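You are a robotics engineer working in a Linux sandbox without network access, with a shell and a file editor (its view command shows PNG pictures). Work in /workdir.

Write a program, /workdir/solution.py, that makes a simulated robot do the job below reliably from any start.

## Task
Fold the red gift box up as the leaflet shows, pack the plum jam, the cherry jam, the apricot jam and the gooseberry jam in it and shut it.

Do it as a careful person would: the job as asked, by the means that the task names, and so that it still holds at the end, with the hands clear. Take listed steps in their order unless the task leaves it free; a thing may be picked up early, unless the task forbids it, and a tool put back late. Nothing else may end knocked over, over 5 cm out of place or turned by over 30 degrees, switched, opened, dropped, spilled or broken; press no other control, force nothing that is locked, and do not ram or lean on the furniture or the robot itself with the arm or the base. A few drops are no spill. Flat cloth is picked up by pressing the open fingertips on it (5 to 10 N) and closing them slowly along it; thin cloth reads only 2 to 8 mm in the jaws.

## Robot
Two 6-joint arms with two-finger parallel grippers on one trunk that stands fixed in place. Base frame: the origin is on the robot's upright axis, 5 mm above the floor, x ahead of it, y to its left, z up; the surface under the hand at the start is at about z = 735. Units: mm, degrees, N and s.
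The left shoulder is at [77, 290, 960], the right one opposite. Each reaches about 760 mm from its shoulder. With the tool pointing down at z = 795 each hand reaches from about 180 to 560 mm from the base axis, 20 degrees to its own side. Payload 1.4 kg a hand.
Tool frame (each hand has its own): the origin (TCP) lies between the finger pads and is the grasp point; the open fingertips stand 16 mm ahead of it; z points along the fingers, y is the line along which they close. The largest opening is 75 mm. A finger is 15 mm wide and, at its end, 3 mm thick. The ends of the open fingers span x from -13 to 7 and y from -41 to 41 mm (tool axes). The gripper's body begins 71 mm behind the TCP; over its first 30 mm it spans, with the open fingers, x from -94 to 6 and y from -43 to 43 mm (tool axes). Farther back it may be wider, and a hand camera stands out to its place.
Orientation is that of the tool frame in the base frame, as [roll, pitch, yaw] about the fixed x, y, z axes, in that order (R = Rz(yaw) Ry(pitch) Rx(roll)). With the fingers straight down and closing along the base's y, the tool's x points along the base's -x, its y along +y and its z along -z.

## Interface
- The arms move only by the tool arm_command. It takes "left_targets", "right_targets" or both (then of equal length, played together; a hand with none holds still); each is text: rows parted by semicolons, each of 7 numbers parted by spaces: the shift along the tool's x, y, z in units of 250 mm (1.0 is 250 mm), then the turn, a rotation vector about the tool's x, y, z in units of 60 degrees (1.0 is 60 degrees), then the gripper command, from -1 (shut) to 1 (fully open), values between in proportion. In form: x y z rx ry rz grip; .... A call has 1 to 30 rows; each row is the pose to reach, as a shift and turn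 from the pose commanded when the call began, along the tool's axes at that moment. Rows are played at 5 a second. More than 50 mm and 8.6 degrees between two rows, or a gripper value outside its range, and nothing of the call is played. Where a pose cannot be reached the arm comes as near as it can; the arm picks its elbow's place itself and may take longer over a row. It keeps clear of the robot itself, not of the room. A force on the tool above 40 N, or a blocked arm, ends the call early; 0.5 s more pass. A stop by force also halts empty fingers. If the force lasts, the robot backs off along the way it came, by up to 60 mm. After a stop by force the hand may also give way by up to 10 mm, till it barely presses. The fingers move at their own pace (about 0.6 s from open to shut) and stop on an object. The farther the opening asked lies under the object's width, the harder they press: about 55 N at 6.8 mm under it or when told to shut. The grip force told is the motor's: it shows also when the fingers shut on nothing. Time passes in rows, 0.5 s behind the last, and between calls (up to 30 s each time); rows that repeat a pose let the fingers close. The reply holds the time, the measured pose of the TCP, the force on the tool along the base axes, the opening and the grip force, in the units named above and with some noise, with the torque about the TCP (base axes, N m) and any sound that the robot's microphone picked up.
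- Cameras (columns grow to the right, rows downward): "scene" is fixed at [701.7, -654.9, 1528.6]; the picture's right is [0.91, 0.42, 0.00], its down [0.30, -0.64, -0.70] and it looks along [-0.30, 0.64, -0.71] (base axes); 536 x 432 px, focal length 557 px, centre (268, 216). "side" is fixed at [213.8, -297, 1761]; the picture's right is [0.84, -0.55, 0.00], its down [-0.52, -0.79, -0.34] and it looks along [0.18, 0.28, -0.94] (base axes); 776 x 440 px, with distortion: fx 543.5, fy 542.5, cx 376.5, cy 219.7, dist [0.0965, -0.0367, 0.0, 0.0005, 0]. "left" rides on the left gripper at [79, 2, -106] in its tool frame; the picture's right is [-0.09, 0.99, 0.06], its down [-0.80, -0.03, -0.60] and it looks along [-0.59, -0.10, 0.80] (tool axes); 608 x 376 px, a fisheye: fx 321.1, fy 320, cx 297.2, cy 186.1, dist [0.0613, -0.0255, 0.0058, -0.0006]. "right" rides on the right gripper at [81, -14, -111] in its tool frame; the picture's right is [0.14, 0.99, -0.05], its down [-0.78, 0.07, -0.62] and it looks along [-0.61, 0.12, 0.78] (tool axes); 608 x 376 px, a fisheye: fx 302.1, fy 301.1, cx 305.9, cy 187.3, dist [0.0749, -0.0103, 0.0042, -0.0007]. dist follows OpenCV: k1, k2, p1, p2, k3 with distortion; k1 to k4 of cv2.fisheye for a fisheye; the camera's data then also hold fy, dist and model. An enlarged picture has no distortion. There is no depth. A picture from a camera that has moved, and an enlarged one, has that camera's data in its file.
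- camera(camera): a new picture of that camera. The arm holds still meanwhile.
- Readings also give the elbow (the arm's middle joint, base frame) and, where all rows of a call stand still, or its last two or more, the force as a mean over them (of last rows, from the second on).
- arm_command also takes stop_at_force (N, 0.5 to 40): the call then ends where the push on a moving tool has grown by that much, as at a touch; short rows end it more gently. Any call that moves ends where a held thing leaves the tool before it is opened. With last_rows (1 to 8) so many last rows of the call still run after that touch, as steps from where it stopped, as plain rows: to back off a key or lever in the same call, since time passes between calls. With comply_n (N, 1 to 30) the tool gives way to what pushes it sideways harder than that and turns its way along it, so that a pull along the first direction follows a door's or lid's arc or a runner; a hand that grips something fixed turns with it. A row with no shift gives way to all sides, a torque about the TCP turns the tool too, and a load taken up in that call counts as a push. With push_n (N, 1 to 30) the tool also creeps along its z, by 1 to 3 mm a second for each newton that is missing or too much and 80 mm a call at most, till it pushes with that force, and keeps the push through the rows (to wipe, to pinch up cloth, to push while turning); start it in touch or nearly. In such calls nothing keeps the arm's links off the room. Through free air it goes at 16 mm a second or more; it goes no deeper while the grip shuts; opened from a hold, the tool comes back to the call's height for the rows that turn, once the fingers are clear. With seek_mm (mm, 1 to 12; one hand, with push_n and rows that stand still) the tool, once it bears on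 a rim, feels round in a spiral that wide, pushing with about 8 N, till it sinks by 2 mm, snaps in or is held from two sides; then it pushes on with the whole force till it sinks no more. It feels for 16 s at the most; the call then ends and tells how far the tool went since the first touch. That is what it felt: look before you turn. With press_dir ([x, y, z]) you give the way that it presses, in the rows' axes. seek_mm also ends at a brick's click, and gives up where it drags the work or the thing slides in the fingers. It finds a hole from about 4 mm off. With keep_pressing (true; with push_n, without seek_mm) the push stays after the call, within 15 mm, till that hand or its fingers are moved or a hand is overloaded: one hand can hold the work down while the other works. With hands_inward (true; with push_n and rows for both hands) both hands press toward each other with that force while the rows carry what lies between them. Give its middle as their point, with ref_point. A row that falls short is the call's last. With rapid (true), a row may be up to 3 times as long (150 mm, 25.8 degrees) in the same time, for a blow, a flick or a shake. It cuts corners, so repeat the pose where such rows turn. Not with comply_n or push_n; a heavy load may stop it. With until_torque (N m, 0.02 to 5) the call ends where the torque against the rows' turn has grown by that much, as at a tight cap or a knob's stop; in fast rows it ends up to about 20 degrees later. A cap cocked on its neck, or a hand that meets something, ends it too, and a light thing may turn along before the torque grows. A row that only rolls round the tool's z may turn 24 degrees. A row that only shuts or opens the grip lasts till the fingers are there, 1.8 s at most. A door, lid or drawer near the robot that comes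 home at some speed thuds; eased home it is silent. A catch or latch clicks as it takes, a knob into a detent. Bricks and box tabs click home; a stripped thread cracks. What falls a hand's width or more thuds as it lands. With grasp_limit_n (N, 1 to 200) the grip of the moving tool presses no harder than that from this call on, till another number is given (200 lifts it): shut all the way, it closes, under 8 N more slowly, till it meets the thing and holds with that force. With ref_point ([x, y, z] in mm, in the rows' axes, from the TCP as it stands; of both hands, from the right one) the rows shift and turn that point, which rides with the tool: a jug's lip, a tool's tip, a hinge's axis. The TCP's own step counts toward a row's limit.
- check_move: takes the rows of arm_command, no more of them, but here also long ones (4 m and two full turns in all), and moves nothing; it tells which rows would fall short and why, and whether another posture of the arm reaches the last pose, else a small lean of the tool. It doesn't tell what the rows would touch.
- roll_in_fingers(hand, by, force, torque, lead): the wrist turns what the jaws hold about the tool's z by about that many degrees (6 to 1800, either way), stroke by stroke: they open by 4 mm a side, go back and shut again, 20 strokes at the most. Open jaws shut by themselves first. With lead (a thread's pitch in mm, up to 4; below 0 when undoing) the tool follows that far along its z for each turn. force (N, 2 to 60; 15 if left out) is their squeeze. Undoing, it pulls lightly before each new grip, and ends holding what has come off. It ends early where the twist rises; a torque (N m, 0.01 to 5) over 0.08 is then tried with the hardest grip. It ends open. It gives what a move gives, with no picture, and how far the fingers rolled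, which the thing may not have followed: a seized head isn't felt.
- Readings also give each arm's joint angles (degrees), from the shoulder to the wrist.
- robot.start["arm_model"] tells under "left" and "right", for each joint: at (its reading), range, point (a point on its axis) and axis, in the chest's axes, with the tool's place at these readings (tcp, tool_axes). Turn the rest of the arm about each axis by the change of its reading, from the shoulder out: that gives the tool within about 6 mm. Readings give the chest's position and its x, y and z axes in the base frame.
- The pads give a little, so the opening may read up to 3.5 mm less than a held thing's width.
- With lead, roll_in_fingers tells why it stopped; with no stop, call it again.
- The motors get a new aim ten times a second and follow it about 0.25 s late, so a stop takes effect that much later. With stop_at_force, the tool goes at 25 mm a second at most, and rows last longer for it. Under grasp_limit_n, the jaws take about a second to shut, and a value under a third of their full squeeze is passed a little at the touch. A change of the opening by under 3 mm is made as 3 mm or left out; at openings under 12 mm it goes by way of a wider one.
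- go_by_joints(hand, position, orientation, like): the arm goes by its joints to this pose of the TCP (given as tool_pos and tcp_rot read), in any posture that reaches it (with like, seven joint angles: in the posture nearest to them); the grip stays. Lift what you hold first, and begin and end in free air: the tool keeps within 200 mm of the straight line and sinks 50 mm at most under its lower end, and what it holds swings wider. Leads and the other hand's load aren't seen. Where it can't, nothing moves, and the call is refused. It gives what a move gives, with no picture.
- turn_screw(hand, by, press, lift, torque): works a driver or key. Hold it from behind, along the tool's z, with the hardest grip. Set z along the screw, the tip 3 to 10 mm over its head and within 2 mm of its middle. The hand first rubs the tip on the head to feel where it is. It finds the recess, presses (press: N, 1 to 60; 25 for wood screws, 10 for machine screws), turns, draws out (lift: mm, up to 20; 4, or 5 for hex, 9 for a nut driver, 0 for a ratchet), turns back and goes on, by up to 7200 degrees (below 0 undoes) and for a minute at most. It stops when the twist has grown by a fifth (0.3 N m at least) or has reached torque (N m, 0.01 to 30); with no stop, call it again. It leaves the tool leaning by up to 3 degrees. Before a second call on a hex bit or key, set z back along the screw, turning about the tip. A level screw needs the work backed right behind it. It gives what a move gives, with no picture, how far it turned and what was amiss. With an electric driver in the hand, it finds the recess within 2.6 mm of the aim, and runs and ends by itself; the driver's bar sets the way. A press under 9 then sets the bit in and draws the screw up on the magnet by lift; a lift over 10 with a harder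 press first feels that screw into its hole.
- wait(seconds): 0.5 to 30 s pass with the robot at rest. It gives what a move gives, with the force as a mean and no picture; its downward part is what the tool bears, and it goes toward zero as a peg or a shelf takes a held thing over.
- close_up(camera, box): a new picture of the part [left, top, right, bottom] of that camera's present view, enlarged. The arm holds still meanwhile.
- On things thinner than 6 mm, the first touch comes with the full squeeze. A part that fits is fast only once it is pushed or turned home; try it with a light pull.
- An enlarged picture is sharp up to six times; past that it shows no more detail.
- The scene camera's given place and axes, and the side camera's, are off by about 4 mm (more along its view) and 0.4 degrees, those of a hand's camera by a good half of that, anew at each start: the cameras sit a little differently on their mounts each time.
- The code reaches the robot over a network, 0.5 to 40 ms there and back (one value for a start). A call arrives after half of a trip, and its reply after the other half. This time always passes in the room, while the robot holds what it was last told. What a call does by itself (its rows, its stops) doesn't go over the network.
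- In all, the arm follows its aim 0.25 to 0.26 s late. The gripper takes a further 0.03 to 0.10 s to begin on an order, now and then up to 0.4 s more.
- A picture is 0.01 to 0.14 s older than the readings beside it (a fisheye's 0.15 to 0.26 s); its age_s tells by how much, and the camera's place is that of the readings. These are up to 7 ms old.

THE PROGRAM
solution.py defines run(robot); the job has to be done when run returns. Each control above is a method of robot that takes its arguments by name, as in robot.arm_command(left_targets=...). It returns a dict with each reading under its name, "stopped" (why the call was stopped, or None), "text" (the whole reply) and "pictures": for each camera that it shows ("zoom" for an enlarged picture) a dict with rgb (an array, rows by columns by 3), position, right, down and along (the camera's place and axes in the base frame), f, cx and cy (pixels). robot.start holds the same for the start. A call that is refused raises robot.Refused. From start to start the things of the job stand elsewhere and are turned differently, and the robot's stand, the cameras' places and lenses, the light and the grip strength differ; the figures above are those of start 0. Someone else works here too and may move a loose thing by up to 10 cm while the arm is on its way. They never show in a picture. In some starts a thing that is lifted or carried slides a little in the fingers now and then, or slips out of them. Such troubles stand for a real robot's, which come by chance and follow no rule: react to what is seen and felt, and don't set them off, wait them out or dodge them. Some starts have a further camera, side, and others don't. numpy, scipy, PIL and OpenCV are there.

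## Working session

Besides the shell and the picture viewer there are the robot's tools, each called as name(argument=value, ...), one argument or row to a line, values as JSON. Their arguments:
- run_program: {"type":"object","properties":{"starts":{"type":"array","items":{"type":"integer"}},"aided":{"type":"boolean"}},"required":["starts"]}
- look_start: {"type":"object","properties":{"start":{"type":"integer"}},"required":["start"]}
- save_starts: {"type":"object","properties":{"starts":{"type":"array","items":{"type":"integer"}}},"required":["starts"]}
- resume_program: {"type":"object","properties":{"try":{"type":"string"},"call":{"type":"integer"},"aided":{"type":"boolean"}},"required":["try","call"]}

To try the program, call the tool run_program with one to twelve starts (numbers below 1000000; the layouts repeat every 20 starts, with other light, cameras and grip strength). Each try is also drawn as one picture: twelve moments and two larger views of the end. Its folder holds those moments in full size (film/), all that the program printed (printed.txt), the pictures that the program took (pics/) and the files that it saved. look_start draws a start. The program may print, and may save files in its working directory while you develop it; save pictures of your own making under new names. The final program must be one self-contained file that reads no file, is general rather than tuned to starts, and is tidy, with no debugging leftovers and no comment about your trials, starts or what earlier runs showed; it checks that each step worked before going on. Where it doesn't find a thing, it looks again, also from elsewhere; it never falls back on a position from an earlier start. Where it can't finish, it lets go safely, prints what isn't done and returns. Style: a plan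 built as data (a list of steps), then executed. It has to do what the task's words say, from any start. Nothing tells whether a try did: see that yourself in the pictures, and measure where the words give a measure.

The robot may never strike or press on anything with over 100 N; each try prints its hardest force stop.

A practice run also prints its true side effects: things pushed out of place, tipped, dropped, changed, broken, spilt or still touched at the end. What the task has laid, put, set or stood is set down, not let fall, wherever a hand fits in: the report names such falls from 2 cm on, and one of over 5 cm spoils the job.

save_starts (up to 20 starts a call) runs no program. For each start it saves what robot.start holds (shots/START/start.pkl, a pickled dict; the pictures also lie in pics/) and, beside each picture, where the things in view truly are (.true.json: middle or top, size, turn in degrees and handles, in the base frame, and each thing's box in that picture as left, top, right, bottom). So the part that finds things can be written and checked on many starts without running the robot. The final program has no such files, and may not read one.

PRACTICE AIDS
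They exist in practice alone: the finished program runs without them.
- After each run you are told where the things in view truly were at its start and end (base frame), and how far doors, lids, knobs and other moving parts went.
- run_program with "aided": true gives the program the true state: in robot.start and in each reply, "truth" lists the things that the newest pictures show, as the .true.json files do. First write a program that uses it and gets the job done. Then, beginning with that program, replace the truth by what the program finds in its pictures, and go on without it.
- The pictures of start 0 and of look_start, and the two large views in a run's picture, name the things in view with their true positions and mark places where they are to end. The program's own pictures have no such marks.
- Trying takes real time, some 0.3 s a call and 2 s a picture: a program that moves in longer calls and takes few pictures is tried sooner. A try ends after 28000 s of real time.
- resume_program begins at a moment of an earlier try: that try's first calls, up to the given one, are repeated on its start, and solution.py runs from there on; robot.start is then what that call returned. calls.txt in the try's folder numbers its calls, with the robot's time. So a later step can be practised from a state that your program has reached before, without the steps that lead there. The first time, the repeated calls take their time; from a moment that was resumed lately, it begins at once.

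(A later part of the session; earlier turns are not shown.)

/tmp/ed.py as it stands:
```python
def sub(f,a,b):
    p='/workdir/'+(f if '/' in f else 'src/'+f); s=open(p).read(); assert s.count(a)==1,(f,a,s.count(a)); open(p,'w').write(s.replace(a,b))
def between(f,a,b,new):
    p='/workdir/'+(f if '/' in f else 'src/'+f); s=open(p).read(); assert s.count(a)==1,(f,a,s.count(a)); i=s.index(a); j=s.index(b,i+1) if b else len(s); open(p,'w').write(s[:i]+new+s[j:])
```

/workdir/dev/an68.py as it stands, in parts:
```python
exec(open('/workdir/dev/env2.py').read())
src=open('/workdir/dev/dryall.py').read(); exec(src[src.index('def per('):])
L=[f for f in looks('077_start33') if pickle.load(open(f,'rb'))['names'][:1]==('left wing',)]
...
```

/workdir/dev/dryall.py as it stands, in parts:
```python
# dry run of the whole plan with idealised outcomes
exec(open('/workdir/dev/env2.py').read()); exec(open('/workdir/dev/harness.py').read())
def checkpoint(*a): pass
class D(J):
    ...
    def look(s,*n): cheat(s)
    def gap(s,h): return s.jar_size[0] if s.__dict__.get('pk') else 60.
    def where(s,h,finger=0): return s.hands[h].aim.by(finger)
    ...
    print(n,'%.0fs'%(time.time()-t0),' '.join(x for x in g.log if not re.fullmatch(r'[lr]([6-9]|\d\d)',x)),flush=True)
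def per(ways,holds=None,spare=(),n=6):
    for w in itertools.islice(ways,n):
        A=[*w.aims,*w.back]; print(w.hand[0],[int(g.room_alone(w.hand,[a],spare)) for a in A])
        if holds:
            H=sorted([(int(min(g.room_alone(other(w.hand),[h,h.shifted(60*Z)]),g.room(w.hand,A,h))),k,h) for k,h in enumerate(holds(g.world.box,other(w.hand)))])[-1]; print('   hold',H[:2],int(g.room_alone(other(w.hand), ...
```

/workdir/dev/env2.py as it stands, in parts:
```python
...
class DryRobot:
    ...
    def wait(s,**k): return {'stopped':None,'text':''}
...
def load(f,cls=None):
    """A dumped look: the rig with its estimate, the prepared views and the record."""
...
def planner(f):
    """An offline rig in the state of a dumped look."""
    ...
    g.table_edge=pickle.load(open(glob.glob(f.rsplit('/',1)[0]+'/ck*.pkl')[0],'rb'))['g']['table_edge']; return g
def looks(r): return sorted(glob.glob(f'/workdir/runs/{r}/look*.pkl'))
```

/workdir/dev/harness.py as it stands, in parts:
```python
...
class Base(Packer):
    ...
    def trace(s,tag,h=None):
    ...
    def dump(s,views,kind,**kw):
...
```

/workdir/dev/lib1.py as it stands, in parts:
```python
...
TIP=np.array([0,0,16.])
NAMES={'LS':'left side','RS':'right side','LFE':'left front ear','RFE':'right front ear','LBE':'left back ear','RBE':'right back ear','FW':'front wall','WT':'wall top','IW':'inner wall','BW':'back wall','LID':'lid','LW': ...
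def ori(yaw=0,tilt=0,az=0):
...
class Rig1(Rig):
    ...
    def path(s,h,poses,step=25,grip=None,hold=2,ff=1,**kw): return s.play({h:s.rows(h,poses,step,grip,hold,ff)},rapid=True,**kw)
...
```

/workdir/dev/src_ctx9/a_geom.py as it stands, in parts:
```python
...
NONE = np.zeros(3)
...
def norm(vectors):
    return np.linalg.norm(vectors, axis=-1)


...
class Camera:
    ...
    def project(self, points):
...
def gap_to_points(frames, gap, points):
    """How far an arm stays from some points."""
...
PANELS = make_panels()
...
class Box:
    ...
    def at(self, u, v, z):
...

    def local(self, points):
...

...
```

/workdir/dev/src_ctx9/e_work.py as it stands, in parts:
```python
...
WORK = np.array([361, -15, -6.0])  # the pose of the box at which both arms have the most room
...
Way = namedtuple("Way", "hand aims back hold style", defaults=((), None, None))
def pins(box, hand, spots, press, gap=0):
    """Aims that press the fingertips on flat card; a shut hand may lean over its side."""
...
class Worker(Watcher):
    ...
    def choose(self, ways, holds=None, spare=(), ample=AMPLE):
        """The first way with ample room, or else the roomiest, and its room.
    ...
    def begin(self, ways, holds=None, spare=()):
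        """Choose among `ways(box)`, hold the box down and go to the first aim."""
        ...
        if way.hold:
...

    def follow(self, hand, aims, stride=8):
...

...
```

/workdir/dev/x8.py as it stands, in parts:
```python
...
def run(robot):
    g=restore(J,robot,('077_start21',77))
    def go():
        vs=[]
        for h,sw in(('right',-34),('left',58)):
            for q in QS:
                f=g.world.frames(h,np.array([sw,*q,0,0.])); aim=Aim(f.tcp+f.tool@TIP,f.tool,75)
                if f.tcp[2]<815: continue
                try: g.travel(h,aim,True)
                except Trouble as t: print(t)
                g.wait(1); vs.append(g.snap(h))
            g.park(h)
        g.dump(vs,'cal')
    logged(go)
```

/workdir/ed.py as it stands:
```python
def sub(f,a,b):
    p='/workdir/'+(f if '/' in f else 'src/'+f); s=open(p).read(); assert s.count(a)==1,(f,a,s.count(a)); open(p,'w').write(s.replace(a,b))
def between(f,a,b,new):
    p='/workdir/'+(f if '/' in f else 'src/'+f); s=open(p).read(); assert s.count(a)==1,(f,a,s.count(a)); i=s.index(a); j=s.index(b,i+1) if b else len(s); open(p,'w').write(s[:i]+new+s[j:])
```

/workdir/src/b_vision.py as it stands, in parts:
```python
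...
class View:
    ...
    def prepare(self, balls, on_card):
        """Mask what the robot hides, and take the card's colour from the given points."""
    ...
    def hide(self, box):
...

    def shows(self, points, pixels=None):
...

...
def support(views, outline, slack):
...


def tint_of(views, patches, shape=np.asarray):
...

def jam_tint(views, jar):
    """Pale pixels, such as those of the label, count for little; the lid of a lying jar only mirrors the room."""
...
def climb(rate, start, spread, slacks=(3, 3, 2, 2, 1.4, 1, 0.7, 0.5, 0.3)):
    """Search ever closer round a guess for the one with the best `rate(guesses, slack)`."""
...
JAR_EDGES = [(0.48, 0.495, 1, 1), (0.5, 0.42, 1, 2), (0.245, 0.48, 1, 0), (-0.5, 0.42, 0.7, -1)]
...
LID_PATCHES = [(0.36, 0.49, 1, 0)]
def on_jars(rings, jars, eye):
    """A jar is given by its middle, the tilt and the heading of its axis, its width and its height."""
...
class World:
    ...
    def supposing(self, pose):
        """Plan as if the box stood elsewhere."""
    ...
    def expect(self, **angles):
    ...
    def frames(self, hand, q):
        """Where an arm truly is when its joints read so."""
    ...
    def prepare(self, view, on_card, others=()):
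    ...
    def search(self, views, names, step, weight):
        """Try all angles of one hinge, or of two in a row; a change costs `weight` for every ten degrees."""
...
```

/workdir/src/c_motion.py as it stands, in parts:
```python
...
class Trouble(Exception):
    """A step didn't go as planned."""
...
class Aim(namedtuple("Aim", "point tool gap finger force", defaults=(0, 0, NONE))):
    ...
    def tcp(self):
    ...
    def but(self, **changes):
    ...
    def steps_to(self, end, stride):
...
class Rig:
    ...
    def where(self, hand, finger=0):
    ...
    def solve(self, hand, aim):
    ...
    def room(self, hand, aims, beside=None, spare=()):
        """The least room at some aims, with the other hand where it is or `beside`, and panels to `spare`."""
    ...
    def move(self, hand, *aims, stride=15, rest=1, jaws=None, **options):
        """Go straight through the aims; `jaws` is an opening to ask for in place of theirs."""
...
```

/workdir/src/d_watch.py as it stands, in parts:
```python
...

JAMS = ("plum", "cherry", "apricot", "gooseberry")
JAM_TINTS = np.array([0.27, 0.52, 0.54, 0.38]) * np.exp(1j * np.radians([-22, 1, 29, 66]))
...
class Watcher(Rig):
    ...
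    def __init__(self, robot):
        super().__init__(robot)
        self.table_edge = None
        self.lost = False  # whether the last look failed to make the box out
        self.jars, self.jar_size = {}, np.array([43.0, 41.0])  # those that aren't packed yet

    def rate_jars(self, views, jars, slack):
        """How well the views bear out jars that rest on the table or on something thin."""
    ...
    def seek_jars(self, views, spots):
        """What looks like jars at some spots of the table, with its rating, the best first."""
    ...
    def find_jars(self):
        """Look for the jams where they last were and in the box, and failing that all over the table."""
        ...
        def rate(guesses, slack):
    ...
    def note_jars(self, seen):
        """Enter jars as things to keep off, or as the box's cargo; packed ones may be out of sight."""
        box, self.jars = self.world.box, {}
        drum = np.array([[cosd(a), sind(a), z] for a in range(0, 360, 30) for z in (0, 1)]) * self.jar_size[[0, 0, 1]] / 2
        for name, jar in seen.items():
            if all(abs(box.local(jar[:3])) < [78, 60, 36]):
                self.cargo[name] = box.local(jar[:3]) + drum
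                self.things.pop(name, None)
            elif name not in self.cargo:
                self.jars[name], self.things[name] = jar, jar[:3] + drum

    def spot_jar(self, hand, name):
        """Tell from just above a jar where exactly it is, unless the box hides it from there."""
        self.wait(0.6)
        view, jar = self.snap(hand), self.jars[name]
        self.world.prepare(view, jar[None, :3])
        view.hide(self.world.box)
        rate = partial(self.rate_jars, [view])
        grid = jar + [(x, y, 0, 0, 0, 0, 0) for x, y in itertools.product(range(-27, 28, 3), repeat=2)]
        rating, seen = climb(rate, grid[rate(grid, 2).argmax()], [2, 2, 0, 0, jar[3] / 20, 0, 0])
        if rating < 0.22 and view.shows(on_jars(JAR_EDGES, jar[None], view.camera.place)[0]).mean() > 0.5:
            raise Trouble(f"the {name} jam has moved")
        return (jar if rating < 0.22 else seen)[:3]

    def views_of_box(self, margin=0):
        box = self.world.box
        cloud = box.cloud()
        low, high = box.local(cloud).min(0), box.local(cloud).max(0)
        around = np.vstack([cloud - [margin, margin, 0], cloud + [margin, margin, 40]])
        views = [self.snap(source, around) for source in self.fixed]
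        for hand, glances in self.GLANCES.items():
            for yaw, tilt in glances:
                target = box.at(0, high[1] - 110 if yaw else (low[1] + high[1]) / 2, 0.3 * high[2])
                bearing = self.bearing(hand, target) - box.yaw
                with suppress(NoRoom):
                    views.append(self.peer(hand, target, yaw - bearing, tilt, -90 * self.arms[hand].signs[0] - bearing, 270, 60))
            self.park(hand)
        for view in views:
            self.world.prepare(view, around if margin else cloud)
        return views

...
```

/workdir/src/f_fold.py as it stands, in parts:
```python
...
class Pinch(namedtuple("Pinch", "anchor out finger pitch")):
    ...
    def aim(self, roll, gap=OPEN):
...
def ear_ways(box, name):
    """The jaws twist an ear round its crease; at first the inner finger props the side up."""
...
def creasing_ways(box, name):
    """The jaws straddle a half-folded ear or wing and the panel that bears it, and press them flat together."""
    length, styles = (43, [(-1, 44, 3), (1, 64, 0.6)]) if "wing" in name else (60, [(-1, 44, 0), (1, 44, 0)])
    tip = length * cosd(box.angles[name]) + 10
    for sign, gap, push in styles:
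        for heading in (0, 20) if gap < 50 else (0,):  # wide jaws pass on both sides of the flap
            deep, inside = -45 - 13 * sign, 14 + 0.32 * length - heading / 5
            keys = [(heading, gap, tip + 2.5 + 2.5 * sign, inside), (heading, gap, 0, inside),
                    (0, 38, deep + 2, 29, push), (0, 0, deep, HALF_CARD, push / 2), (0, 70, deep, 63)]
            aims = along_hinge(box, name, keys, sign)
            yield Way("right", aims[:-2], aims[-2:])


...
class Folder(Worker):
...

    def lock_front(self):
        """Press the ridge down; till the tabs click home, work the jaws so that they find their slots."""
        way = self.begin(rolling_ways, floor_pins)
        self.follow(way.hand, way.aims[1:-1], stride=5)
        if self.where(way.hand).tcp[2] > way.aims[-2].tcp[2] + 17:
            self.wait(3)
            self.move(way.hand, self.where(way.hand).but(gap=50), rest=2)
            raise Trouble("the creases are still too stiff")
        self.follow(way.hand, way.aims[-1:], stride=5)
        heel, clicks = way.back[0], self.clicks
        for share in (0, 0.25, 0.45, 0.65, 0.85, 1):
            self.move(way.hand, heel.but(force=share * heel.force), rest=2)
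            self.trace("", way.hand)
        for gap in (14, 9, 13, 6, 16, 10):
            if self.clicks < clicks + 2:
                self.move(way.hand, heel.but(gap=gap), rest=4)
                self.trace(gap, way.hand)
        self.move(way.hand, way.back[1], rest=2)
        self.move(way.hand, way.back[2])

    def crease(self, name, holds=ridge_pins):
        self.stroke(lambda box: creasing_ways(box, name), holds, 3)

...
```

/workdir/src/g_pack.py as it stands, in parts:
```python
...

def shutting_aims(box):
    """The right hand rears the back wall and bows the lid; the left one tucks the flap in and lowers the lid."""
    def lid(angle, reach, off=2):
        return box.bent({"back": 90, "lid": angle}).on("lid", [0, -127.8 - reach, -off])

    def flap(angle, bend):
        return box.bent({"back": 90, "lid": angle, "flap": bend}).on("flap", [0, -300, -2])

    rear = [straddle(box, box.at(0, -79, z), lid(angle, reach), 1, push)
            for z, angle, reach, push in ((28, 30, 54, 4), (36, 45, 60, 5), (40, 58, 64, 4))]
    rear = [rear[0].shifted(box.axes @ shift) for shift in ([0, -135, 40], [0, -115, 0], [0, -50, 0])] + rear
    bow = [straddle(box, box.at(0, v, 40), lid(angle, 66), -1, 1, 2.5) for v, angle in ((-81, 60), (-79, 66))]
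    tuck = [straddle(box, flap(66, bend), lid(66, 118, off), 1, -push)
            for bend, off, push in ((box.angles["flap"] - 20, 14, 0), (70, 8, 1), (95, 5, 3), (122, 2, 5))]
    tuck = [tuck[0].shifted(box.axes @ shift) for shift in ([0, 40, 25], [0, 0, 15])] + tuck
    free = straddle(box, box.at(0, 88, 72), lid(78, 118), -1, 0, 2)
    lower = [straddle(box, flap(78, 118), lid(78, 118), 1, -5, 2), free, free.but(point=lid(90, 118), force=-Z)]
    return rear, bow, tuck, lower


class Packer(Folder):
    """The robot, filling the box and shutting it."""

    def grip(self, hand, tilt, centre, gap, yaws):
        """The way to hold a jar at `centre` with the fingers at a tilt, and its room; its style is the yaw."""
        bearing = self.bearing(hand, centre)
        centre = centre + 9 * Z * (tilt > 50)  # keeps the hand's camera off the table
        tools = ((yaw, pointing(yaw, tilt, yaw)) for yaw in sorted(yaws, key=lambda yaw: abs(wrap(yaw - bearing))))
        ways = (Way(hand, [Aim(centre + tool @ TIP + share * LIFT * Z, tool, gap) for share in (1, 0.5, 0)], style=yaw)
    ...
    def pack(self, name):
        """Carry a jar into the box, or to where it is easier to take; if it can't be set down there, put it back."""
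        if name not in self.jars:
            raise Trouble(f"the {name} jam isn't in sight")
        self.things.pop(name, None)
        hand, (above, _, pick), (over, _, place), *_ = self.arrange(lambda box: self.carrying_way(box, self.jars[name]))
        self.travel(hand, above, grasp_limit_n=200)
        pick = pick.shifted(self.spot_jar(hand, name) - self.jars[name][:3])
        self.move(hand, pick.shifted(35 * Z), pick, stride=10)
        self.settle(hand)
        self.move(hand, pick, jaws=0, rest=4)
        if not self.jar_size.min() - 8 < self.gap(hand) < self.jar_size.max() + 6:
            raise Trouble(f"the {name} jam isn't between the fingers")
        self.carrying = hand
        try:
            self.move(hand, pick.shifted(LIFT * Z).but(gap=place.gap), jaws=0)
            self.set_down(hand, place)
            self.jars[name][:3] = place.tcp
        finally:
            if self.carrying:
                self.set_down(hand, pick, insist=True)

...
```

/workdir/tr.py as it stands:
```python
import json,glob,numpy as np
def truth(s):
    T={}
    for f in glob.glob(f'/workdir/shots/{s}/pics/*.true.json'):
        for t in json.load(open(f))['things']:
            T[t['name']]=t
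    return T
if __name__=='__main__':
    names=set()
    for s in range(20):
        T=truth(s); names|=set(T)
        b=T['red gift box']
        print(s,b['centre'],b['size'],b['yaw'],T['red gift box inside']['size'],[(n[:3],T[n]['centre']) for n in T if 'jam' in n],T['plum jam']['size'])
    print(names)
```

```bash
cd /workdir && cat > dev/an69.py <<'EOF'
import glob,pickle,sys,numpy as np,re
for r in sys.argv[1:]:
  last={}; out=[]
  for f in sorted(glob.glob(f'runs/{r}/[ljs]*.pkl'),key=lambda f:f[-8:]):
    T=pickle.load(open(f,'rb'))['T']
    for n,t in T.items():
        if 'red gift' in n: continue
        p=np.r_[t['centre'],t.get('tilt',0)]
        if n in last and np.abs(p-last[n]).max()>4 and np.linalg.norm((p[:3]-T['red gift box']['centre'])[:2])>90: out.append('%s %s %s>%s'%(f[-12:-4],n[:5],last[n].astype(int).tolist(),p.astype(int).tolist()))
        if n not in last or np.abs(p-last[n]).max()>4: last[n]=p
  print(r,*out,sep='\n  ')
  if out: print('  ',*re.findall(r'\[ck (\d+ \d+)\]',open(f'runs/{r}/log.txt').read()),sep='|')
EOF
python3 dev/an69.py $(cd runs; ls -d 080_*)
```

```text
080_start23
080_start25
  look0996 plum  [555, -185, 765, 0]>[534, -270, 757, 0]
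  look1196 jam b [542, -62, 742, 0]>[546, -67, 742, 0]
  |43 0|77 1|260 2|415 3|445 4|475 5|509 6|539 7|606 8|645 9|671 10|697 11|762 12|825 13|940 14|966 15|1070 16|1123 17|1165 18|1206 19|1248 20
080_start28
  look1107 cherr [613, -22, 768, 0]>[504, -128, 760, 0]
  look1208 apric [638, 81, 768, 0]>[500, 150, 760, 0]
  |46 0|80 1|235 2|391 3|421 4|451 5|485 6|515 7|582 8|655 9|681 10|707 11|773 12|836 13|997 14|1028 15|1078 16|1177 17|1272 18|1310 19|1351 20
080_start30
  look0978 apric [551, -11, 772, 0]>[551, -6, 772, 0]
  look0978 jam b [553, -28, 750, 0]>[553, -23, 750, 0]
  look1094 goose [545, 73, 772, 0]>[546, 78, 772, 0]
  |43 0|77 1|229 2|362 3|392 4|422 5|456 6|486 7|553 8|597 9|623 10|649 11|715 12|778 13|867 14|897 15|944 16|1063 17|1107 18|1145 19|1186 20
080_start32
080_start33
  look0931 plum  [645, -130, 775, 0]>[649, -120, 775, 0]
  look0971 plum  [649, -120, 775, 0]>[640, -123, 775, 0]
  look1021 plum  [640, -123, 775, 0]>[500, -213, 768, 0]
  look1213 goose [670, -44, 775, 0]>[496, -212, 768, 0]
  |46 0|80 1|259 2|358 3|388 4|418 5|452 6|482 7|549 8|588 9|614 10|640 11|705 12|788 13|874 14|904 15|1086 16|1134 17|1179 18|1270 19|1311 20
080_start34
  look0494 goose [504, 81, 763, 0]>[467, 82, 761, 103]
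  look0655 goose [467, 82, 761, 103]>[490, 68, 769, 53]
  look0703 goose [490, 68, 769, 53]>[496, 36, 763, 90]
  look1029 goose [496, 36, 763, 90]>[489, 43, 763, 90]
  look1158 goose [489, 43, 763, 90]>[495, 37, 762, 90]
  look1286 goose [495, 37, 762, 90]>[377, 155, 754, 90]
  look1329 goose [377, 155, 754, 90]>[383, 154, 754, 0]
  spot1348 goose [383, 154, 754, 0]>[325, 172, 754, 0]
  |40 0|108 1|280 2|464 3|494 4|528 5|558 6|588 7|655 8|703 9|729 10|755 11|820 12|883 13|969 14|999 15|1045 16|1092 17|1135 18|1420 19|1463 20
080_start39
  look1055 apric [538, -32, 773, 0]>[541, -21, 773, 0]
  look1055 goose [518, -101, 773, 0]>[521, -90, 773, 0]
  look1055 jam b [523, -132, 749, 0]>[525, -121, 749, 0]
  |43 0|77 1|226 2|380 3|414 4|444 5|478 6|508 7|575 8|650 9|676 10|702 11|768 12|860 13|949 14|979 15|1023 16|1064 17|1107 18|1151 19|1287 20
```

```bash
cd /workdir && blk(){ awk "/^== $2 /,/^cpu/" runs/$1/log.txt | cut -c1-${3:-700}; }; blk 080_start34 4; cat > dev/an70.py <<'EOF'
exec(open('/workdir/dev/env2.py').read())
src=open('/workdir/dev/dryall.py').read(); exec(src[src.index('def per('):])
g=planner('/workdir/runs/080_start34/look0464.pkl'); b=g.world.box; print(b.pose,{n:b.local(j[:3]).round() for n,j in g.jars.items()})
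name='left front ear'; spots=[(0,-v*PANELS[name].out[1]) for v in (130,160)]
r,w=g.choose(ear_ways(b,name),lambda box,hand:pins(box,hand,spots,22,70)); print(r,w.hand)
A=[*w.aims,*w.back]; P=g.things['gooseberry']
for a,c in zip(A,A[1:]):
    print([int(gap_to_points(g.world.frames(w.hand,g.solve(w.hand,s)),s.gap,P)) for s in a.steps_to(c,8)],b.local(c.point).round(),c.gap, ((g.jars['gooseberry'][:3]-c.tcp)@c.tool).round())
EOF
python3 dev/an70.py
```

```text
== 4 fold the left front ear in
: box=362,-9,-6 l(93,87,42 g70)|:  l(98,84,42 g66)|: LS=94 LFE=14 l(84,87,40 g48)|: LS=92 LFE=53 l(75,77,36 g28)|: back=-1 lid=1 LFE=100 l(67,64,30 g5)|: LS=91 LFE=113 l(65,57,29 g5)|: LS=92 LFE=125 l(64,48,26 g5)|: LS=91 LFE=139 l(70,41,26 g5)|
look back=0 lid=0 LS=84 LFE=83 s 0.95 p1.1/0.5 
cpu 3 [ck 494 4]
[362.3  -9.2  -5.8] {'cherry': array([108., 246.,  26.]), 'plum': array([157.,  30.,  26.]), 'apricot': array([137., 163.,  26.]), 'gooseberry': array([132., 104.,  26.])}
3.4372923372676505 left
[29, 21, 14, 7, 1, 1, 0] [96. 89. 27.] 70 [-15.  35.  22.]
[1, 2] [96. 89. 27.] 66 [-20.  33.  22.]
[-2, 2, 2, 7] [80. 83. 27.] 48 [-44.  34.  24.]
[11, 15, 20] [71. 75. 27.] 28 [-61.  27.  26.]
[25, 31, 37] [56. 63. 27.] 5 [-82.  21.  28.]
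[39, 40, 41] [58. 54. 27.] 5 [-88.  11.  28.]
[41, 41, 41] [61. 44. 27.] 5 [-92.   1.  28.]
[41, 41, 41] [67. 36. 27.] 5 [-93.  -9.  27.]
[41, 41, 41, 41, 41] [58. 54. 27.] 5 [-88.  12.  28.]
[40, 38, 37, 36, 34, 33] [51. 77. 27.] 5 [-77.  33.  28.]
[33, 33] [51. 77. 27.] 26 [-77.  33.  28.]
[38, 42, 46, 51, 55, 60, 64] [51. 77. 82.] 26 [-69.  32.  83.]
```

```bash
cd /workdir && cat > /tmp/e.py <<'EOF'
exec(open('/workdir/ed.py').read())
between('f_fold.py','    def lock_front(','    def crease(','''    def back_out(self, hand, reason):
        self.wait(3)
        self.move(hand, self.where(hand).but(gap=50), rest=2)
        raise Trouble(reason)

    def lock_front(self):
        """Press the ridge down; till the tabs click home, work the jaws so that they find their slots."""
        hand, aims, (heel, opened, clear), *_ = self.begin(rolling_ways, floor_pins)
        clicks = self.clicks
        self.follow(hand, aims[1:-1], stride=5)
        if self.where(hand).tcp[2] > aims[-2].tcp[2] + 17:
            self.back_out(hand, "the creases are still too stiff")
        self.follow(hand, aims[-1:], stride=5)
        for share in (0, 0.25, 0.45, 0.65, 0.85, 1):
            if share > 0.3 and self.gap(hand) > 12.3:
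                self.back_out(hand, "the tabs stand on the floor short of their slots")
            self.move(hand, heel.but(force=share * heel.force), rest=2)
            self.trace("", hand)
        for gap in (14, 9, 13, 6, 16, 10):
            if self.clicks < clicks + 2:
                self.move(hand, heel.but(gap=gap), rest=4)
                self.trace(gap, hand)
        self.move(hand, opened, rest=2)
        self.move(hand, clear)

''')
sub('d_watch.py','''        self.jars, self.jar_size = {}, np.array([43.0, 41.0])  # those that aren't packed yet
''','''        self.jars, self.jar_size = {}, np.array([43.0, 41.0])  # those that aren't packed yet
        self.berth = 9  # the room that is left round them
''')
sub('d_watch.py','''for z in (0, 1)]) * self.jar_size[[0, 0, 1]] / 2
''','''for z in (0, 1)])
        size = self.jar_size[[0, 0, 1]] / 2
''')
sub('d_watch.py','box.local(jar[:3]) + drum','box.local(jar[:3]) + drum * size')
sub('d_watch.py','jar, jar[:3] + drum','jar, jar[:3] + drum * (size + self.berth)')
sub('g_pack.py','''        if name not in self.jars:
''','''        if self.berth:  # the folding is over, and the fingers have to go between the jars
            self.berth = 0
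            self.find_jars()
        if name not in self.jars:
''')
EOF
python3 /tmp/e.py; cat > dev/an71.py <<'EOF'
exec(open('/workdir/dev/env2.py').read())
ims=[]
for f in sorted(glob.glob('/workdir/runs/080_start34/spot1[1-4]*.pkl'))[1:]:
    g,vs,d=load(f); g.jar_size=d['jar_size']; v=vs[0]; jar=d['jars'][d['jar']]
    g.world.prepare(v,jar[None,:3]); v.hide(g.world.box)
    grid=jar+np.array([[x,y,0,0,0,0,0] for x in range(-27,28,3) for y in range(-27,28,3)]); rate=partial(g.rate_jars,[v])
    rating, seen = climb(rate, grid[rate(grid,2).argmax()], [2,2, 0, 0, jar[3]/20, 0, 0])
    sh=v.shows(on_jars(JAR_EDGES, jar[None], v.camera.place)[0]).mean()
    t=d['bias'][:3]+d['T'][d['jar']+' jam']['centre']
    print(f[-8:],'%.2f sh%.2f'%(rating,sh),(seen[:3]-t).round(),seen[3:5],'sup %.2f'%support([v],partial(on_jars,JAR_EDGES,seen[None]),.3)[0],'gold',np.round(tint_of([v],partial(on_jars,LID_PATCHES,seen[None])),2).tolist())
    im=v.picture['rgb'][...,::-1].copy(); P,_,W=on_jars(JAR_EDGES,jar[None],v.camera.place)
    for p in v.camera.project(P[W>0]): cv2.circle(im,tuple(int(x) for x in p),1,(0,255,0),1)
    c=v.camera.project(jar[:3]).astype(int); im=cv2.copyMakeBorder(im,100,100,100,100,0); ims.append(cv2.resize(im[c[1]:c[1]+200,c[0]:c[0]+200],None,fx=1.5,fy=1.5))
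cv2.imwrite('/workdir/m.png',np.hstack([ims[0],*ims[3:6]]))
EOF
python3 dev/an71.py; (sh dev/da.sh > /tmp/da.txt 2>&1 &)
```

```text
1194.pkl 0.20 sh0.84 [ 9. -0. -1.] [ 90.  224.9] sup 0.24 gold [(0.16+0.12j)]
1227.pkl 0.21 sh0.86 [ 9. -0. -1.] [ 90.  226.3] sup 0.25 gold [(0.17+0.12j)]
1260.pkl 0.23 sh0.80 [11.  0. -1.] [ 90.  227.7] sup 0.27 gold [(0.16+0.11j)]
1305.pkl 0.32 sh0.64 [ 1. -2.  1.] [ 90.  158.9] sup 0.33 gold [(0.13+0.15j)]
1348.pkl -0.01 sh1.00 [32. -5. -0.] [0. 0.] sup 0.03 gold [(0.06+0.11j)]
1381.pkl 0.33 sh1.00 [ 1. -0. -0.] [0. 0.] sup 0.37 gold [(0.12+0.11j)]
```

```bash
cd /workdir && cat > /tmp/e.py <<'EOF'
exec(open('/workdir/ed.py').read())
between('d_watch.py','        if rating < 0.22 and view.shows','    def views_of_box(','''        shown = view.shows(on_jars(JAR_EDGES, jar[None], view.camera.place)[0]).mean() > 0.5
        if rating < 0.22 and shown and norm(jar[:3] - self.missed) > 6:
            self.missed = jar[:3]
            raise Trouble(f"the {name} jam isn't where it was")
        return (jar if rating < 0.17 else seen)[:3]

''')
sub('d_watch.py','''        self.berth = 9  # the room that is left round them
''','''        self.berth = 9  # the room that is left round them
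        self.missed = NONE  # where a hand's camera last missed one; if it is found there again, it is there
''')
EOF
python3 /tmp/e.py; cat > dev/an72.py <<'EOF'
exec(open('/workdir/dev/env2.py').read())
def jl(f):
    g,vs,d=load(f); g.jar_size=d['jar_size']
    for v in vs: g.world.prepare(v,np.array([d['T'][n+' jam']['centre'] for n in JAMS],float)); v.hide(g.world.box)
    return g,vs,d
if __name__=='__main__':
  for r,k in zip(sys.argv[1::2],sys.argv[2::2]):
    f=sorted(glob.glob(f'/workdir/runs/{r}/jars*.pkl'))[int(k)]; g,vs,d=jl(f); print(f[-24:],[v.source[0] for v in vs])
    T={n:d['bias'][:3]+d['T'][n+' jam']['centre'] for n in JAMS}
    for rating,jar in g.seek_jars(vs,d['spots'])[:6]:
        n=min(T,key=lambda n:norm(T[n]-jar[:3])); t=jam_tint(vs,jar)[0]
        print('  %.2f'%rating,n[0],(jar[:3]-T[n]).round(),jar[3],'tint %.2f/%d'%(abs(t),np.degrees(np.angle(t))),np.round(rating-.7*abs(t-JAM_TINTS),2).tolist())
    print('  true',[(n[0],round(climb(partial(g.rate_jars,vs),np.r_[p,0,0,g.jar_size],[1,1,1,0,0,.5,.5])[0],2)) for n,p in T.items()])
EOF
OMP_NUM_THREADS=1 python3 dev/an72.py 080_start34 0 080_start30 2 080_start30 3 080_start30 4 | sed 's/np.float64//g'
```

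```text
080_start34/jars0074.pkl ['s', 's', 'l', 'l', 'l', 'l', 'l', 'r', 'r', 'r', 'r', 'r']
  0.37 c [ 1. -1. -2.] 0.0 tint 0.41/5 [0.22, 0.29, 0.21, 0.09]
  0.37 p [-0. -2. -1.] 0.0 tint 0.26/-21 [0.36, 0.16, 0.07, 0.05]
  0.33 a [-1.  0. -3.] 0.0 tint 0.33/26 [0.16, 0.15, 0.19, 0.16]
  0.33 g [-0. -1. -1.] 0.0 tint 0.27/59 [0.09, 0.02, 0.1, 0.25]
  true [('p', (0.37)), ('c', (0.35)), ('a', (0.32)), ('g', (0.32))]
080_start30/jars0991.pkl ['s', 's', 'l', 'l', 'r']
  0.35 a [-1. -2.  1.] 0.0 tint 0.47/20 [0.12, 0.23, 0.28, 0.11]
  0.34 g [ 1. -0. -0.] 0.0 tint 0.36/56 [0.06, 0.04, 0.15, 0.3]
  0.26 p [-0.  1. -1.] 0.0 tint 0.37/-36 [0.17, 0.04, -0.1, -0.15]
  0.25 c [ 0. -0. -0.] 0.0 tint 0.56/-11 [0.04, 0.16, -0.02, -0.17]
  0.21 g [-11.  37.  -5.] 90.0 tint 0.36/24 [0.03, 0.04, 0.08, 0.03]
  0.20 g [ -9. -36.  -3.] 90.0 tint 0.36/23 [0.02, 0.04, 0.07, 0.01]
  true [('p', (0.27)), ('c', (0.23)), ('a', (0.33)), ('g', (0.33))]
080_start30/jars1016.pkl ['s', 's', 'l', 'l', 'l', 'r', 'r', 'r', 'r']
  0.38 g [ 1.  0. -1.] 0.0 tint 0.35/56 [0.1, 0.08, 0.18, 0.33]
  0.37 a [ 2. -0. -1.] 0.0 tint 0.47/22 [0.14, 0.24, 0.31, 0.14]
  0.28 p [0. 2. 0.] 0.0 tint 0.33/-33 [0.22, 0.06, -0.06, -0.1]
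  0.28 c [-2.  1. -0.] 0.0 tint 0.55/-11 [0.08, 0.2, 0.02, -0.13]
  0.21 g [-12.  35.  -4.] 90.0 tint 0.34/25 [0.03, 0.03, 0.07, 0.03]
  0.21 g [-12. -39.  -5.] 90.0 tint 0.36/24 [0.02, 0.04, 0.07, 0.02]
  true [('p', (0.28)), ('c', (0.28)), ('a', (0.37)), ('g', (0.37))]
080_start30/jars1038.pkl ['s', 's', 'l', 'l']
  0.38 a [-1. -1. -1.] 0.0 tint 0.48/20 [0.14, 0.25, 0.31, 0.14]
  0.36 g [-0.  0.  0.] 0.0 tint 0.38/53 [0.08, 0.07, 0.19, 0.31]
  0.25 c [-2. -0.  1.] 0.0 tint 0.57/-11 [0.04, 0.16, -0.02, -0.18]
  0.25 p [-1.  1.  1.] 0.0 tint 0.36/-36 [0.16, 0.02, -0.11, -0.16]
  0.22 g [-12.  34.  -6.] 90.0 tint 0.39/24 [0.03, 0.06, 0.11, 0.03]
  0.19 a [-18.  30.  -5.] 90.0 tint 0.44/21 [-0.02, 0.06, 0.11, -0.03]
  true [('p', (0.26)), ('c', (0.25)), ('a', (0.36)), ('g', (0.37))]
```

```bash
cd /workdir && cat > dev/an73.py <<'EOF'
__name__='x'; exec(open('/workdir/dev/an72.py').read())
import os
for r in sys.argv[1:]:
  if os.path.exists(f'/workdir/runs/{r}/cand.pk'): continue
  out=[]
  for f in sorted(glob.glob(f'/workdir/runs/{r}/jars*.pkl')):
    g,vs,d=jl(f); T={n:d['bias'][:3]+d['T'][n+' jam']['centre'] for n in JAMS}; b=g.world.box
    bel={**{n:j[:3] for n,j in d['jars'].items()},**{n:b.at(*p.mean(0)) for n,p in d['cargo'].items()}}
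    out.append((f[-8:-4],T,bel,[(rating,jar,jam_tint(vs,jar)[0],bool(all(abs(b.local(jar[:3]))<[78,60,36]))) for rating,jar in g.seek_jars(vs,d['spots'])]))
  pickle.dump(out,open(f'/workdir/runs/{r}/cand.pk','wb'))
EOF
sleep 150; cat /tmp/da.txt; export OMP_NUM_THREADS=1; (python3 dev/an73.py $(cd runs; ls -d 080_*) > /tmp/x1.txt 2>&1 &); (python3 dev/an73.py $(cd runs; ls -d 075_* 077_*) > /tmp/x2.txt 2>&1 &)
```

```text
0 23s |2 (353,25,-6) |3 l4 |9 the tabs stand on the floor short of their slots FAIL
1 37s |2 (309,-135,-6) (345,65,-6) |3 (361,-15,-12) |4 l4 |9 the tabs stand on the floor short of their slots FAIL
2 12s |2 (361,-15,-6) |3 r5 |9 the tabs stand on the floor short of their slots FAIL
3 23s |2 l3 |3 (361,-55,-6) |4 l3 |9 the tabs stand on the floor short of their slots FAIL
4 24s |2 (304,98,0) (353,-15,0) |3 (353,-15,-6) (369,-15,-6) |6 r4 |9 the tabs stand on the floor short of their slots FAIL
5 15s |2 (335,-51,-6) |3 (369,-15,-6) |4 l2 |9 the tabs stand on the floor short of their slots FAIL
6 13s |2 (361,-15,-6) |3 r5 |9 the tabs stand on the floor short of their slots FAIL
7 13s |2 (341,108,-6) (361,-15,-6) |3 r5 |9 the tabs stand on the floor short of their slots FAIL
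8 12s |2 (361,-15,-6) |3 r5 |9 the tabs stand on the floor short of their slots FAIL
9 14s |2 (355,-14,-6) |3 r1 r4 |9 the tabs stand on the floor short of their slots FAIL
10 16s |2 (361,-15,-12) |9 the tabs stand on the floor short of their slots FAIL
11 73s |2 (284,-33,-6) (361,-95,-6) |4 (353,-55,0) |9 the tabs stand on the floor short of their slots FAIL
12 18s |2 (361,-55,-6) r4 r4 |4 l0 |9 the tabs stand on the floor short of their slots FAIL
13 12s |2 (361,-15,-6) |3 r5 |9 the tabs stand on the floor short of their slots FAIL
14 13s |2 (361,-15,-6) |3 r5 |4 l3 |9 the tabs stand on the floor short of their slots FAIL
15 13s |2 (361,-15,-6) |3 r5 |9 the tabs stand on the floor short of their slots FAIL
16 10s |9 the tabs stand on the floor short of their slots FAIL
17 12s |2 (361,-15,-6) |3 r5 |6 r2 |9 the tabs stand on the floor short of their slots FAIL
18 13s |2 (361,-15,-6) |3 r5 |9 the tabs stand on the floor short of their slots FAIL
19 14s |2 (361,-15,-6) |3 r5 |9 the tabs stand on the floor short of their slots FAIL
```

```bash
cd /workdir && python3 - <<'EOF'
exec(open('/workdir/ed.py').read())
sub('dev/dryall.py',"if s.__dict__.get('pk') else 60.","if s.__dict__.get('pk') else 10. if s.hands[h].aim.finger=='heel' else 60.")
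EOF
blk(){ awk "/^== $2 /,/^cpu/" runs/$1/log.txt | cut -c1-${3:-700}; }; blk 080_start23 20 1300; blk 080_start39 20 1300
```

```text
== 20 shut the lid
: front=90 lid=28 flap=55 r(-1,-204,140 g0)|: back=36 lid=30 flap=54 r(-3,-164,138 g0)|: back=33 lid=28 r(-1,-181,134 g0)|: back=45 lid=30 r(-2,-145,156 g0)|: back=57 lid=35 r(-5,-102,167 g0)|: back=67 lid=40 r(-3,-59,169 g0)|: back=74 lid=43 r(-3,-33,165 g0)|: back=80 lid=49 r(-3,-5,149 g0)|: back=89 lid=52 r(-3,18,128 g0)|
look front=89 back=44 lid=29 s 0.83 p0.0/0.4 LW+5 
: front=90 r(-2,-194,27 g75)|: back=60 lid=30 r(-5,-130,25 g75)|: back=90 lid=32 r(-5,-76,29 g75)|: back=91 lid=40 RBE=99 r(-2,-74,40 g75)|: lid=54 r(-3,-74,42 g75)|: lid=60 r(-2,-17,86 g75)|: front=89 lid=65 l(0,85,106 g58)|: back=89 lid=67 flap=65 l(-6,79,89 g51)|: back=85 lid=73 flap=82 LBE=91 RBE=91 l(-6,66,83 g42)|: box=370,-20,5 lid=72 flap=106 LBE=90 RBE=89 l(-5,55,79 g30)|: back=86 lid=80 flap=113 l(-5,56,54 g30)|: box=371,-24,5 flap=93 l(1,38,79 g51)|: back=88 lid=91 flap=88 l(0,46,53 g51)|
look lid=92 s 0.75 p0.4/0.2 flap-17 LBE+8 LW-8 RBE+8 RW+4 
cpu 6 [ck 1360 20]
== 20 shut the lid
:  r(-1,-195,27 g75)|: back=62 lid=27 r(-4,-130,28 g75)|: back=89 lid=30 r(-3,-77,30 g75)|: back=91 lid=41 r(1,-75,38 g75)|: lid=56 r(0,-75,41 g75)|: lid=58 r(-2,-18,87 g75)|: lid=64 l(-4,84,104 g58)|: back=90 lid=68 flap=63 l(-6,78,87 g50)|: back=86 lid=74 flap=75 LBE=93 RBE=94 l(-6,68,80 g42)|: box=364,15,-6 lid=77 flap=84 LBE=89 RBE=89 l(-3,60,83 g30)|: box=364,14,-7 lid=78 flap=79 RW=98 l(-4,61,80 g32)|: box=364,9,-7 back=90 lid=79 flap=54 LBE=90 RBE=90 l(-4,47,74 g50)|: lid=86 flap=33 l(-3,56,57 g50)|4: flap=31 l(-3,55,56 g50)|8: lid=88 flap=17 l(-3,56,53 g50)|14: flap=12 l(-3,56,52 g50)|
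look back=50 lid=51 flap=31 LBE=89 LW=98 s 0.86 p2.1/0.1 LBE+8 LW+3 RBE+7 
slide [361. -55.   0.]: |: box=365,-6,-5 inner=100 back=49 l(-3,71,27 g9)|: box=365,-28,-2 l(-2,72,27 g9)|: box=365,-48,0 l(-4,72,27 g9)|
look top=79 s 0.86 p1.8/0.5 LBE+8 LW+3 RBE+7 
: top=82 inner=98 r(-3,-77,185 g50)|: back=48 lid=53 r(-2,-77,186 g4)|: back=24 lid=30 flap=49 r(-3,-208,142 g4)|: back=9 lid=43 flap=93 r(-3,-211,124 g4)|
look back=23 lid=40 flap=45 s 0.87 p1.9/0.7 LBE+8 LW+3 RBE+7 
: lid=41 r(-3,-194,28 g75)|: back=44 lid=58 r(-3,-129,26 g75)|: back=89 lid=55 LBE=99 RBE=98 r(-3,-77,29 g75)|: back=91 r(-2,-76,36 g75)|: lid=58 r(-2,-76,37 g75)|: back=86 lid=70 LBE=96 RBE=97 r(-4,-21,80 g75)|: lid=72 LBE=92 RBE=92 l(-3,85,110 g58)|: lid=73 flap=55 LBE=91 l(-6,80,86 g51)|: back=85 lid=72 flap=80 LBE=89 RBE=90 l(-6,66,81 g42)|: box=365,-50,0 lid=73 flap=100 RBE=89 l(-5,56,79 g30)|: box=366,-51,0 back=87 lid=84 l(-5,61,50 g30)|: box=366,-54,0 back=86 lid=80 flap=93 l(1,35,79 g50)|: back=88 lid=92 flap=88 LBE=90 l(-1,47,52 g49)|
look  s 0.89 p1.4/0.5 flap-17 LBE+8 LW-30 RBE+8 RW+3 
cpu 13 [ck 1287 20]
```

```bash
cd /workdir && python3 - <<'EOF'
import glob,re
for f in sorted(glob.glob('runs/07[2-9]*/log.txt')+glob.glob('runs/08*/log.txt')):
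    t=open(f).read()
    m=re.search(r'\n== 20 .*?\ncpu',t,re.S)
    if not m: continue
    for a in m[0].split('\n'):
        if 'g58' not in a: continue
        st={'back':0,'lid':0,'flap':53}; o=[]
        for seg in a.split('|'):
            st.update({k:int(v) for k,v in re.findall(r'(back|lid|flap)=(-?\d+)',seg)}); p=re.search(r' l\((-?\d+),(-?\d+),(-?\d+)',seg)
            if p: o.append('%d+%d/%d(%s,%s)'%(st['back'],st['lid'],st['flap'],p[2],p[3]))
        print(f[5:16],*o[:7])
EOF
cat > dev/an74.py <<'EOF'
exec(open('/workdir/dev/env2.py').read())
src=open('/workdir/src/g_pack.py').read(); fn=src[src.index('def shutting_aims'):src.index('class Packer')]
for r in ('080_start39','080_start34','080_start33','077_start21'):
  g=planner(looks(r)[-2]); g.world.expect(back=40,lid=25,flap=53)
  for A in (66,63,60):
    exec(fn.replace('(-79, 66)','(-79, %d)'%A).replace('(-81, 60)','(-81, %d)'%min(60,A-4)).replace('flap(66,','flap(%d,'%A).replace('lid(66, 118','lid(%d, 118'%A))
    with g.world.supposing(WORK) as b:
        rear,bow,tuck,lower=shutting_aims(b); print(r,A,round(g.choose([Way('right',rear+bow)],ridge_pins)[0]),[round(g.room('left',[a],bow[-1])) for a in tuck+lower])
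EOF
OMP_NUM_THREADS=1 python3 dev/an74.py
```

```text
072_start2/ 91+65/53(85,106) 90+68/63(79,87) 86+71/82(66,83) 85+72/111(51,81) 87+81/118(54,51) 87+81/93(38,77) 88+92/88(46,53)
075_start0/ 91+63/53(85,105) 90+66/65(81,89) 87+71/81(70,81) 86+76/86(61,84) 88+81/96(65,53) 86+80/93(41,79) 88+92/88(50,54)
075_start29 91+66/53(85,106) 90+68/63(78,87) 86+72/85(65,80) 85+73/116(51,80) 88+80/120(53,50) 87+81/93(37,75) 89+89/90(44,53)
075_start4/ 91+63/54(84,106) 91+66/65(81,90) 86+72/79(68,82) 86+76/88(59,86) 88+81/96(63,54) 86+80/93(39,81) 88+93/87(52,53)
075_start7/ 91+66/53(86,105) 89+68/60(79,88) 87+71/80(69,81) 86+73/101(57,80) 87+84/105(61,49) 86+80/93(40,77) 87+90/89(45,54)
077_start17 91+65/53(82,104) 90+68/64(76,90) 86+74/81(65,82) 86+74/107(54,79) 87+82/114(54,51) 86+82/93(37,77) 88+93/86(47,51)
077_start21 91+63/53(86,108) 89+66/68(81,89) 85+70/87(66,84) 85+70/115(52,84) 86+81/115(57,55) 87+81/93(41,78) 88+92/88(46,55)
077_start35 91+64/53(87,105) 89+67/68(81,88) 86+71/86(68,83) 85+71/112(53,83) 87+80/115(57,54) 87+80/93(37,79) 88+92/87(45,53)
080_start23 91+65/53(85,106) 89+67/65(79,89) 85+73/82(66,83) 85+72/106(55,79) 86+80/113(56,54) 86+80/93(38,79) 88+91/88(46,53)
080_start25 91+65/53(86,105) 90+67/63(81,86) 86+72/80(69,80) 85+72/109(55,80) 87+84/113(59,46) 86+79/93(38,78) 88+91/89(47,51)
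080_start28 91+64/53(87,106) 90+66/62(81,89) 86+71/77(70,83) 85+72/105(56,82) 87+81/111(59,51) 86+80/93(42,78) 88+91/88(48,52)
080_start30 91+63/55(86,103) 89+66/68(79,88) 85+71/85(65,83) 85+71/109(53,81) 86+81/113(56,53) 87+81/93(43,76) 88+92/88(47,52)
080_start32 91+61/53(84,105) 90+67/67(79,88) 85+72/85(66,81) 86+75/96(60,82) 87+82/100(63,52) 87+82/93(42,75) 88+93/87(51,51)
080_start34 91+61/49(81,113) 90+65/65(79,91) 86+70/84(64,85) 85+69/110(49,86) 89+77/116(55,57) 86+79/93(34,82) 88+90/90(42,56)
080_start39 91+64/53(84,104) 90+68/63(78,87) 86+74/75(68,80) 86+77/84(60,83) 86+78/79(61,80) 90+79/54(47,74) 90+86/33(56,57)
080_start39 86+72/53(85,110) 86+73/55(80,86) 85+72/80(66,81) 85+73/100(56,79) 87+84/100(61,50) 86+80/93(35,79) 88+92/88(47,52)
080_start39 66 8 [29, 25, 21, 25, 22, 24, 29, 24, 25]
080_start39 63 8 [29, 25, 21, 24, 21, 24, 29, 28, 28]
080_start39 60 8 [29, 26, 20, 24, 21, 23, 29, 29, 29]
080_start34 66 8 [29, 16, 12, 17, 15, 16, 23, 16, 17]
080_start34 63 8 [29, 16, 12, 17, 14, 15, 25, 20, 19]
080_start34 60 8 [29, 16, 11, 16, 13, 14, 28, 24, 20]
080_start33 66 8 [29, 29, 29, 29, 29, 29, 29, 29, 29]
080_start33 63 8 [26, 25, 29, 29, 29, 29, 29, 29, 29]
080_start33 60 8 [19, 15, 22, 29, 29, 29, 29, 29, 29]
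077_start21 66 8 [29, 29, 23, 26, 21, 19, 29, 29, 28]
077_start21 63 8 [29, 29, 23, 27, 21, 19, 29, 29, 29]
077_start21 60 8 [24, 21, 23, 27, 21, 19, 29, 29, 29]
```

```bash
cd /workdir && python3 - <<'EOF'
exec(open('/workdir/ed.py').read())
sub('g_pack.py','((-81, 60), (-79, 66))','((-81, 59), (-79, 62))')
sub('g_pack.py','flap(66, bend), lid(66, 118, off)','flap(62, bend), lid(62, 118, off)')
EOF
blk(){ awk "/^== $2 /,/^cpu/" runs/$1/log.txt | cut -c1-${3:-700}; }; blk 080_start28 14 600 | tail -n +3;  for r in 23 25 30; do blk 080_start$r 14 | grep -a "g6[34])"; done; blk 080_start30 3 | grep -a stopped | sed -E 's/.*(.{330})$/\1/'
```

```text
look RW=63 s 0.88 p0.9/0.2 
slide [369.  25.  -6.]: |: box=362,-10,-4 top=85 inner=95 l(-3,76,27 g9)|: box=366,5,-5 l(-3,76,27 g9)|: box=371,19,-6 l(-3,77,27 g9)|
look top=84 s 0.87 p1.1/-0.2 
:  r(-148,-176,120 g64)|: RW=74 r(-118,-174,121 g64)|: back=32 lid=25 flap=24 RW=124 r(-74,-164,128 g38)|: box=372,19,-6 flap=22 RW=126 r(-73,-167,126 g37)|
look back=35 lid=23 RW=73 s 0.89 p0.2/0.5 
:  r(-140,-179,120 g64)|: RW=78 r(-114,-177,119 g64)|: box=372,19,-5 back=33 flap=24 RW=124 r(-73,-165,127 g38)|: box=372,18,-5 RW=129 r(-71,-166,126 g36)|
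look back=34 lid=22 RW=75 s 0.88 p1.1/-0.1 
slide [377.  25. -12.]: |: box=375,19,-7 top=83 inner=97 back=35 l(-3,76,26 g9)|: box=376,22,-9 l(-2,76,27 g9)|: box=377,22,-12 l(-2,76,27 g9)|
look top=82 s 0.86 p0.7/0.1 
:  r(-140,-181,118 g64)|: back=36 RW=79 r(-114,-178,118 g64)|: back=33 RW=125 r(-70,-168,126 g38)|: back=34 lid=24 flap=13 RW=172 r(-61,-176,122 g8)|
look box=378,22,-12 back=35 lid=20 flap=20 RW=99 s 0.87 p0.1/0.2 
cpu 19 [ck 997 14]
:  r(-148,-182,118 g64)|: back=36 RW=68 r(-119,-182,118 g64)|: back=32 lid=22 flap=20 RW=125 r(-71,-169,127 g38)|: back=35 lid=20 flap=12 RW=172 r(-61,-179,122 g8)|
:  r(-151,-176,119 g64)|: back=37 RW=71 r(-119,-173,118 g64)|: back=33 lid=25 flap=23 RW=124 r(-74,-164,128 g38)|: back=32 lid=24 RW=127 r(-72,-167,126 g37)|
:  r(-139,-178,117 g64)|: RW=77 r(-115,-175,117 g64)|: back=33 lid=26 flap=24 RW=131 r(-75,-165,125 g38)|: box=373,20,-5 flap=12 RW=172 r(-74,-174,121 g6)|
: box=361,20,-6 front=89 r(-147,-173,123 g64)|: back=38 RW=70 r(-116,-171,122 g64)|: back=34 lid=25 flap=23 RW=125 r(-73,-160,131 g38)|: lid=26 flap=11 RW=172 r(-70,-170,126 g6)|
70,48,-1 g63)|16 F29/11: RS=51 l(-70,47,-1 g62)|20 F29/10: RS=57 l(-71,46,-1 g58)|24 F29/11: RS=63 l(-72,46,-1 g55)|28 F31/8: box=349,-16,-11 RS=67 l(-75,45,-1 g51)|raise the right side: the left arm stopped: stopped in row 1 (left hand): the arm was blocked (hand on something outside); the commanded pose is now the measured one
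```

```bash
cd /workdir && python3 - <<'EOF'
exec(open('/workdir/ed.py').read())
sub('f_fold.py','''                    (0, 38, deep + 2, 29, push), (0, 0, deep''','''                    (0, 8 + length / 2, deep + 2, 9 + length / 3, push), (0, 0, deep''')
EOF
blk(){ awk "/^== $2 /,/^cpu/" runs/$1/log.txt | cut -c1-${3:-700}; }; for r in 23 25 28 32 33 39; do blk 080_start$r 13 | grep -a "g4[34])"; done;  blk 080_start30 3 3000 | grep -a stopped | sed -E 's/.*(.{500})$/\1/' | cut -c1-380; ls runs/*/cand.pk | wc -l; cat /tmp/x1.txt /tmp/x2.txt
```

```text
:  r(126,-168,129 g44)|: back=39 LW=72 r(103,-166,129 g44)|: back=36 LW=125 r(67,-162,131 g38)|: box=344,-50,-9 back=40 lid=19 flap=11 LW=172 r(66,-170,128 g6)|
:  r(122,-154,132 g44)|: back=44 LW=76 r(104,-153,129 g44)|: box=345,-13,-2 lid=21 LW=122 r(79,-151,132 g38)|: box=345,-14,-2 back=43 lid=20 flap=12 LW=172 r(78,-159,130 g4)|
:  r(123,-153,136 g44)|: LW=74 r(102,-153,133 g44)|: back=43 LW=126 r(72,-149,136 g38)|: back=41 lid=23 flap=12 LW=172 r(69,-159,133 g5)|
:  r(122,-153,137 g44)|: back=44 LW=80 r(102,-153,135 g44)|: back=41 lid=22 LW=126 r(69,-149,136 g38)|: back=42 lid=24 flap=11 LW=172 r(67,-156,134 g6)|
:  r(129,-161,132 g44)|: back=41 LW=74 r(105,-159,133 g44)|: back=38 LW=124 r(69,-155,134 g39)|: back=41 lid=22 flap=11 LW=172 r(68,-163,132 g5)|
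:  r(120,-158,135 g44)|: back=43 LW=74 r(102,-159,131 g44)|: back=39 lid=21 LW=126 r(67,-156,134 g38)|: back=41 lid=24 flap=11 LW=172 r(66,-162,132 g6)|
15,-11 l(-71,50,-2 g68)|-3 F29/15:  l(-71,50,-2 g68)|0 F29/13: RS=26 l(-71,50,-2 g67)|4 F29/7: RS=32 l(-71,49,-1 g66)|8 F30/8: RS=38 l(-70,48,-1 g65)|12 F29/11: RS=45 l(-70,48,-1 g63)|16 F29/11: RS=51 l(-70,47,-1 g62)|20 F29/10: RS=57 l(-71,46,-1 g58)|24 F29/11: RS=63 l(-72,46,-1 g55)|28 F31/8: box=349,-16,-11 RS=67 l(-75,45,-1 g51)|raise the right side: the left arm stopped: s
12
```

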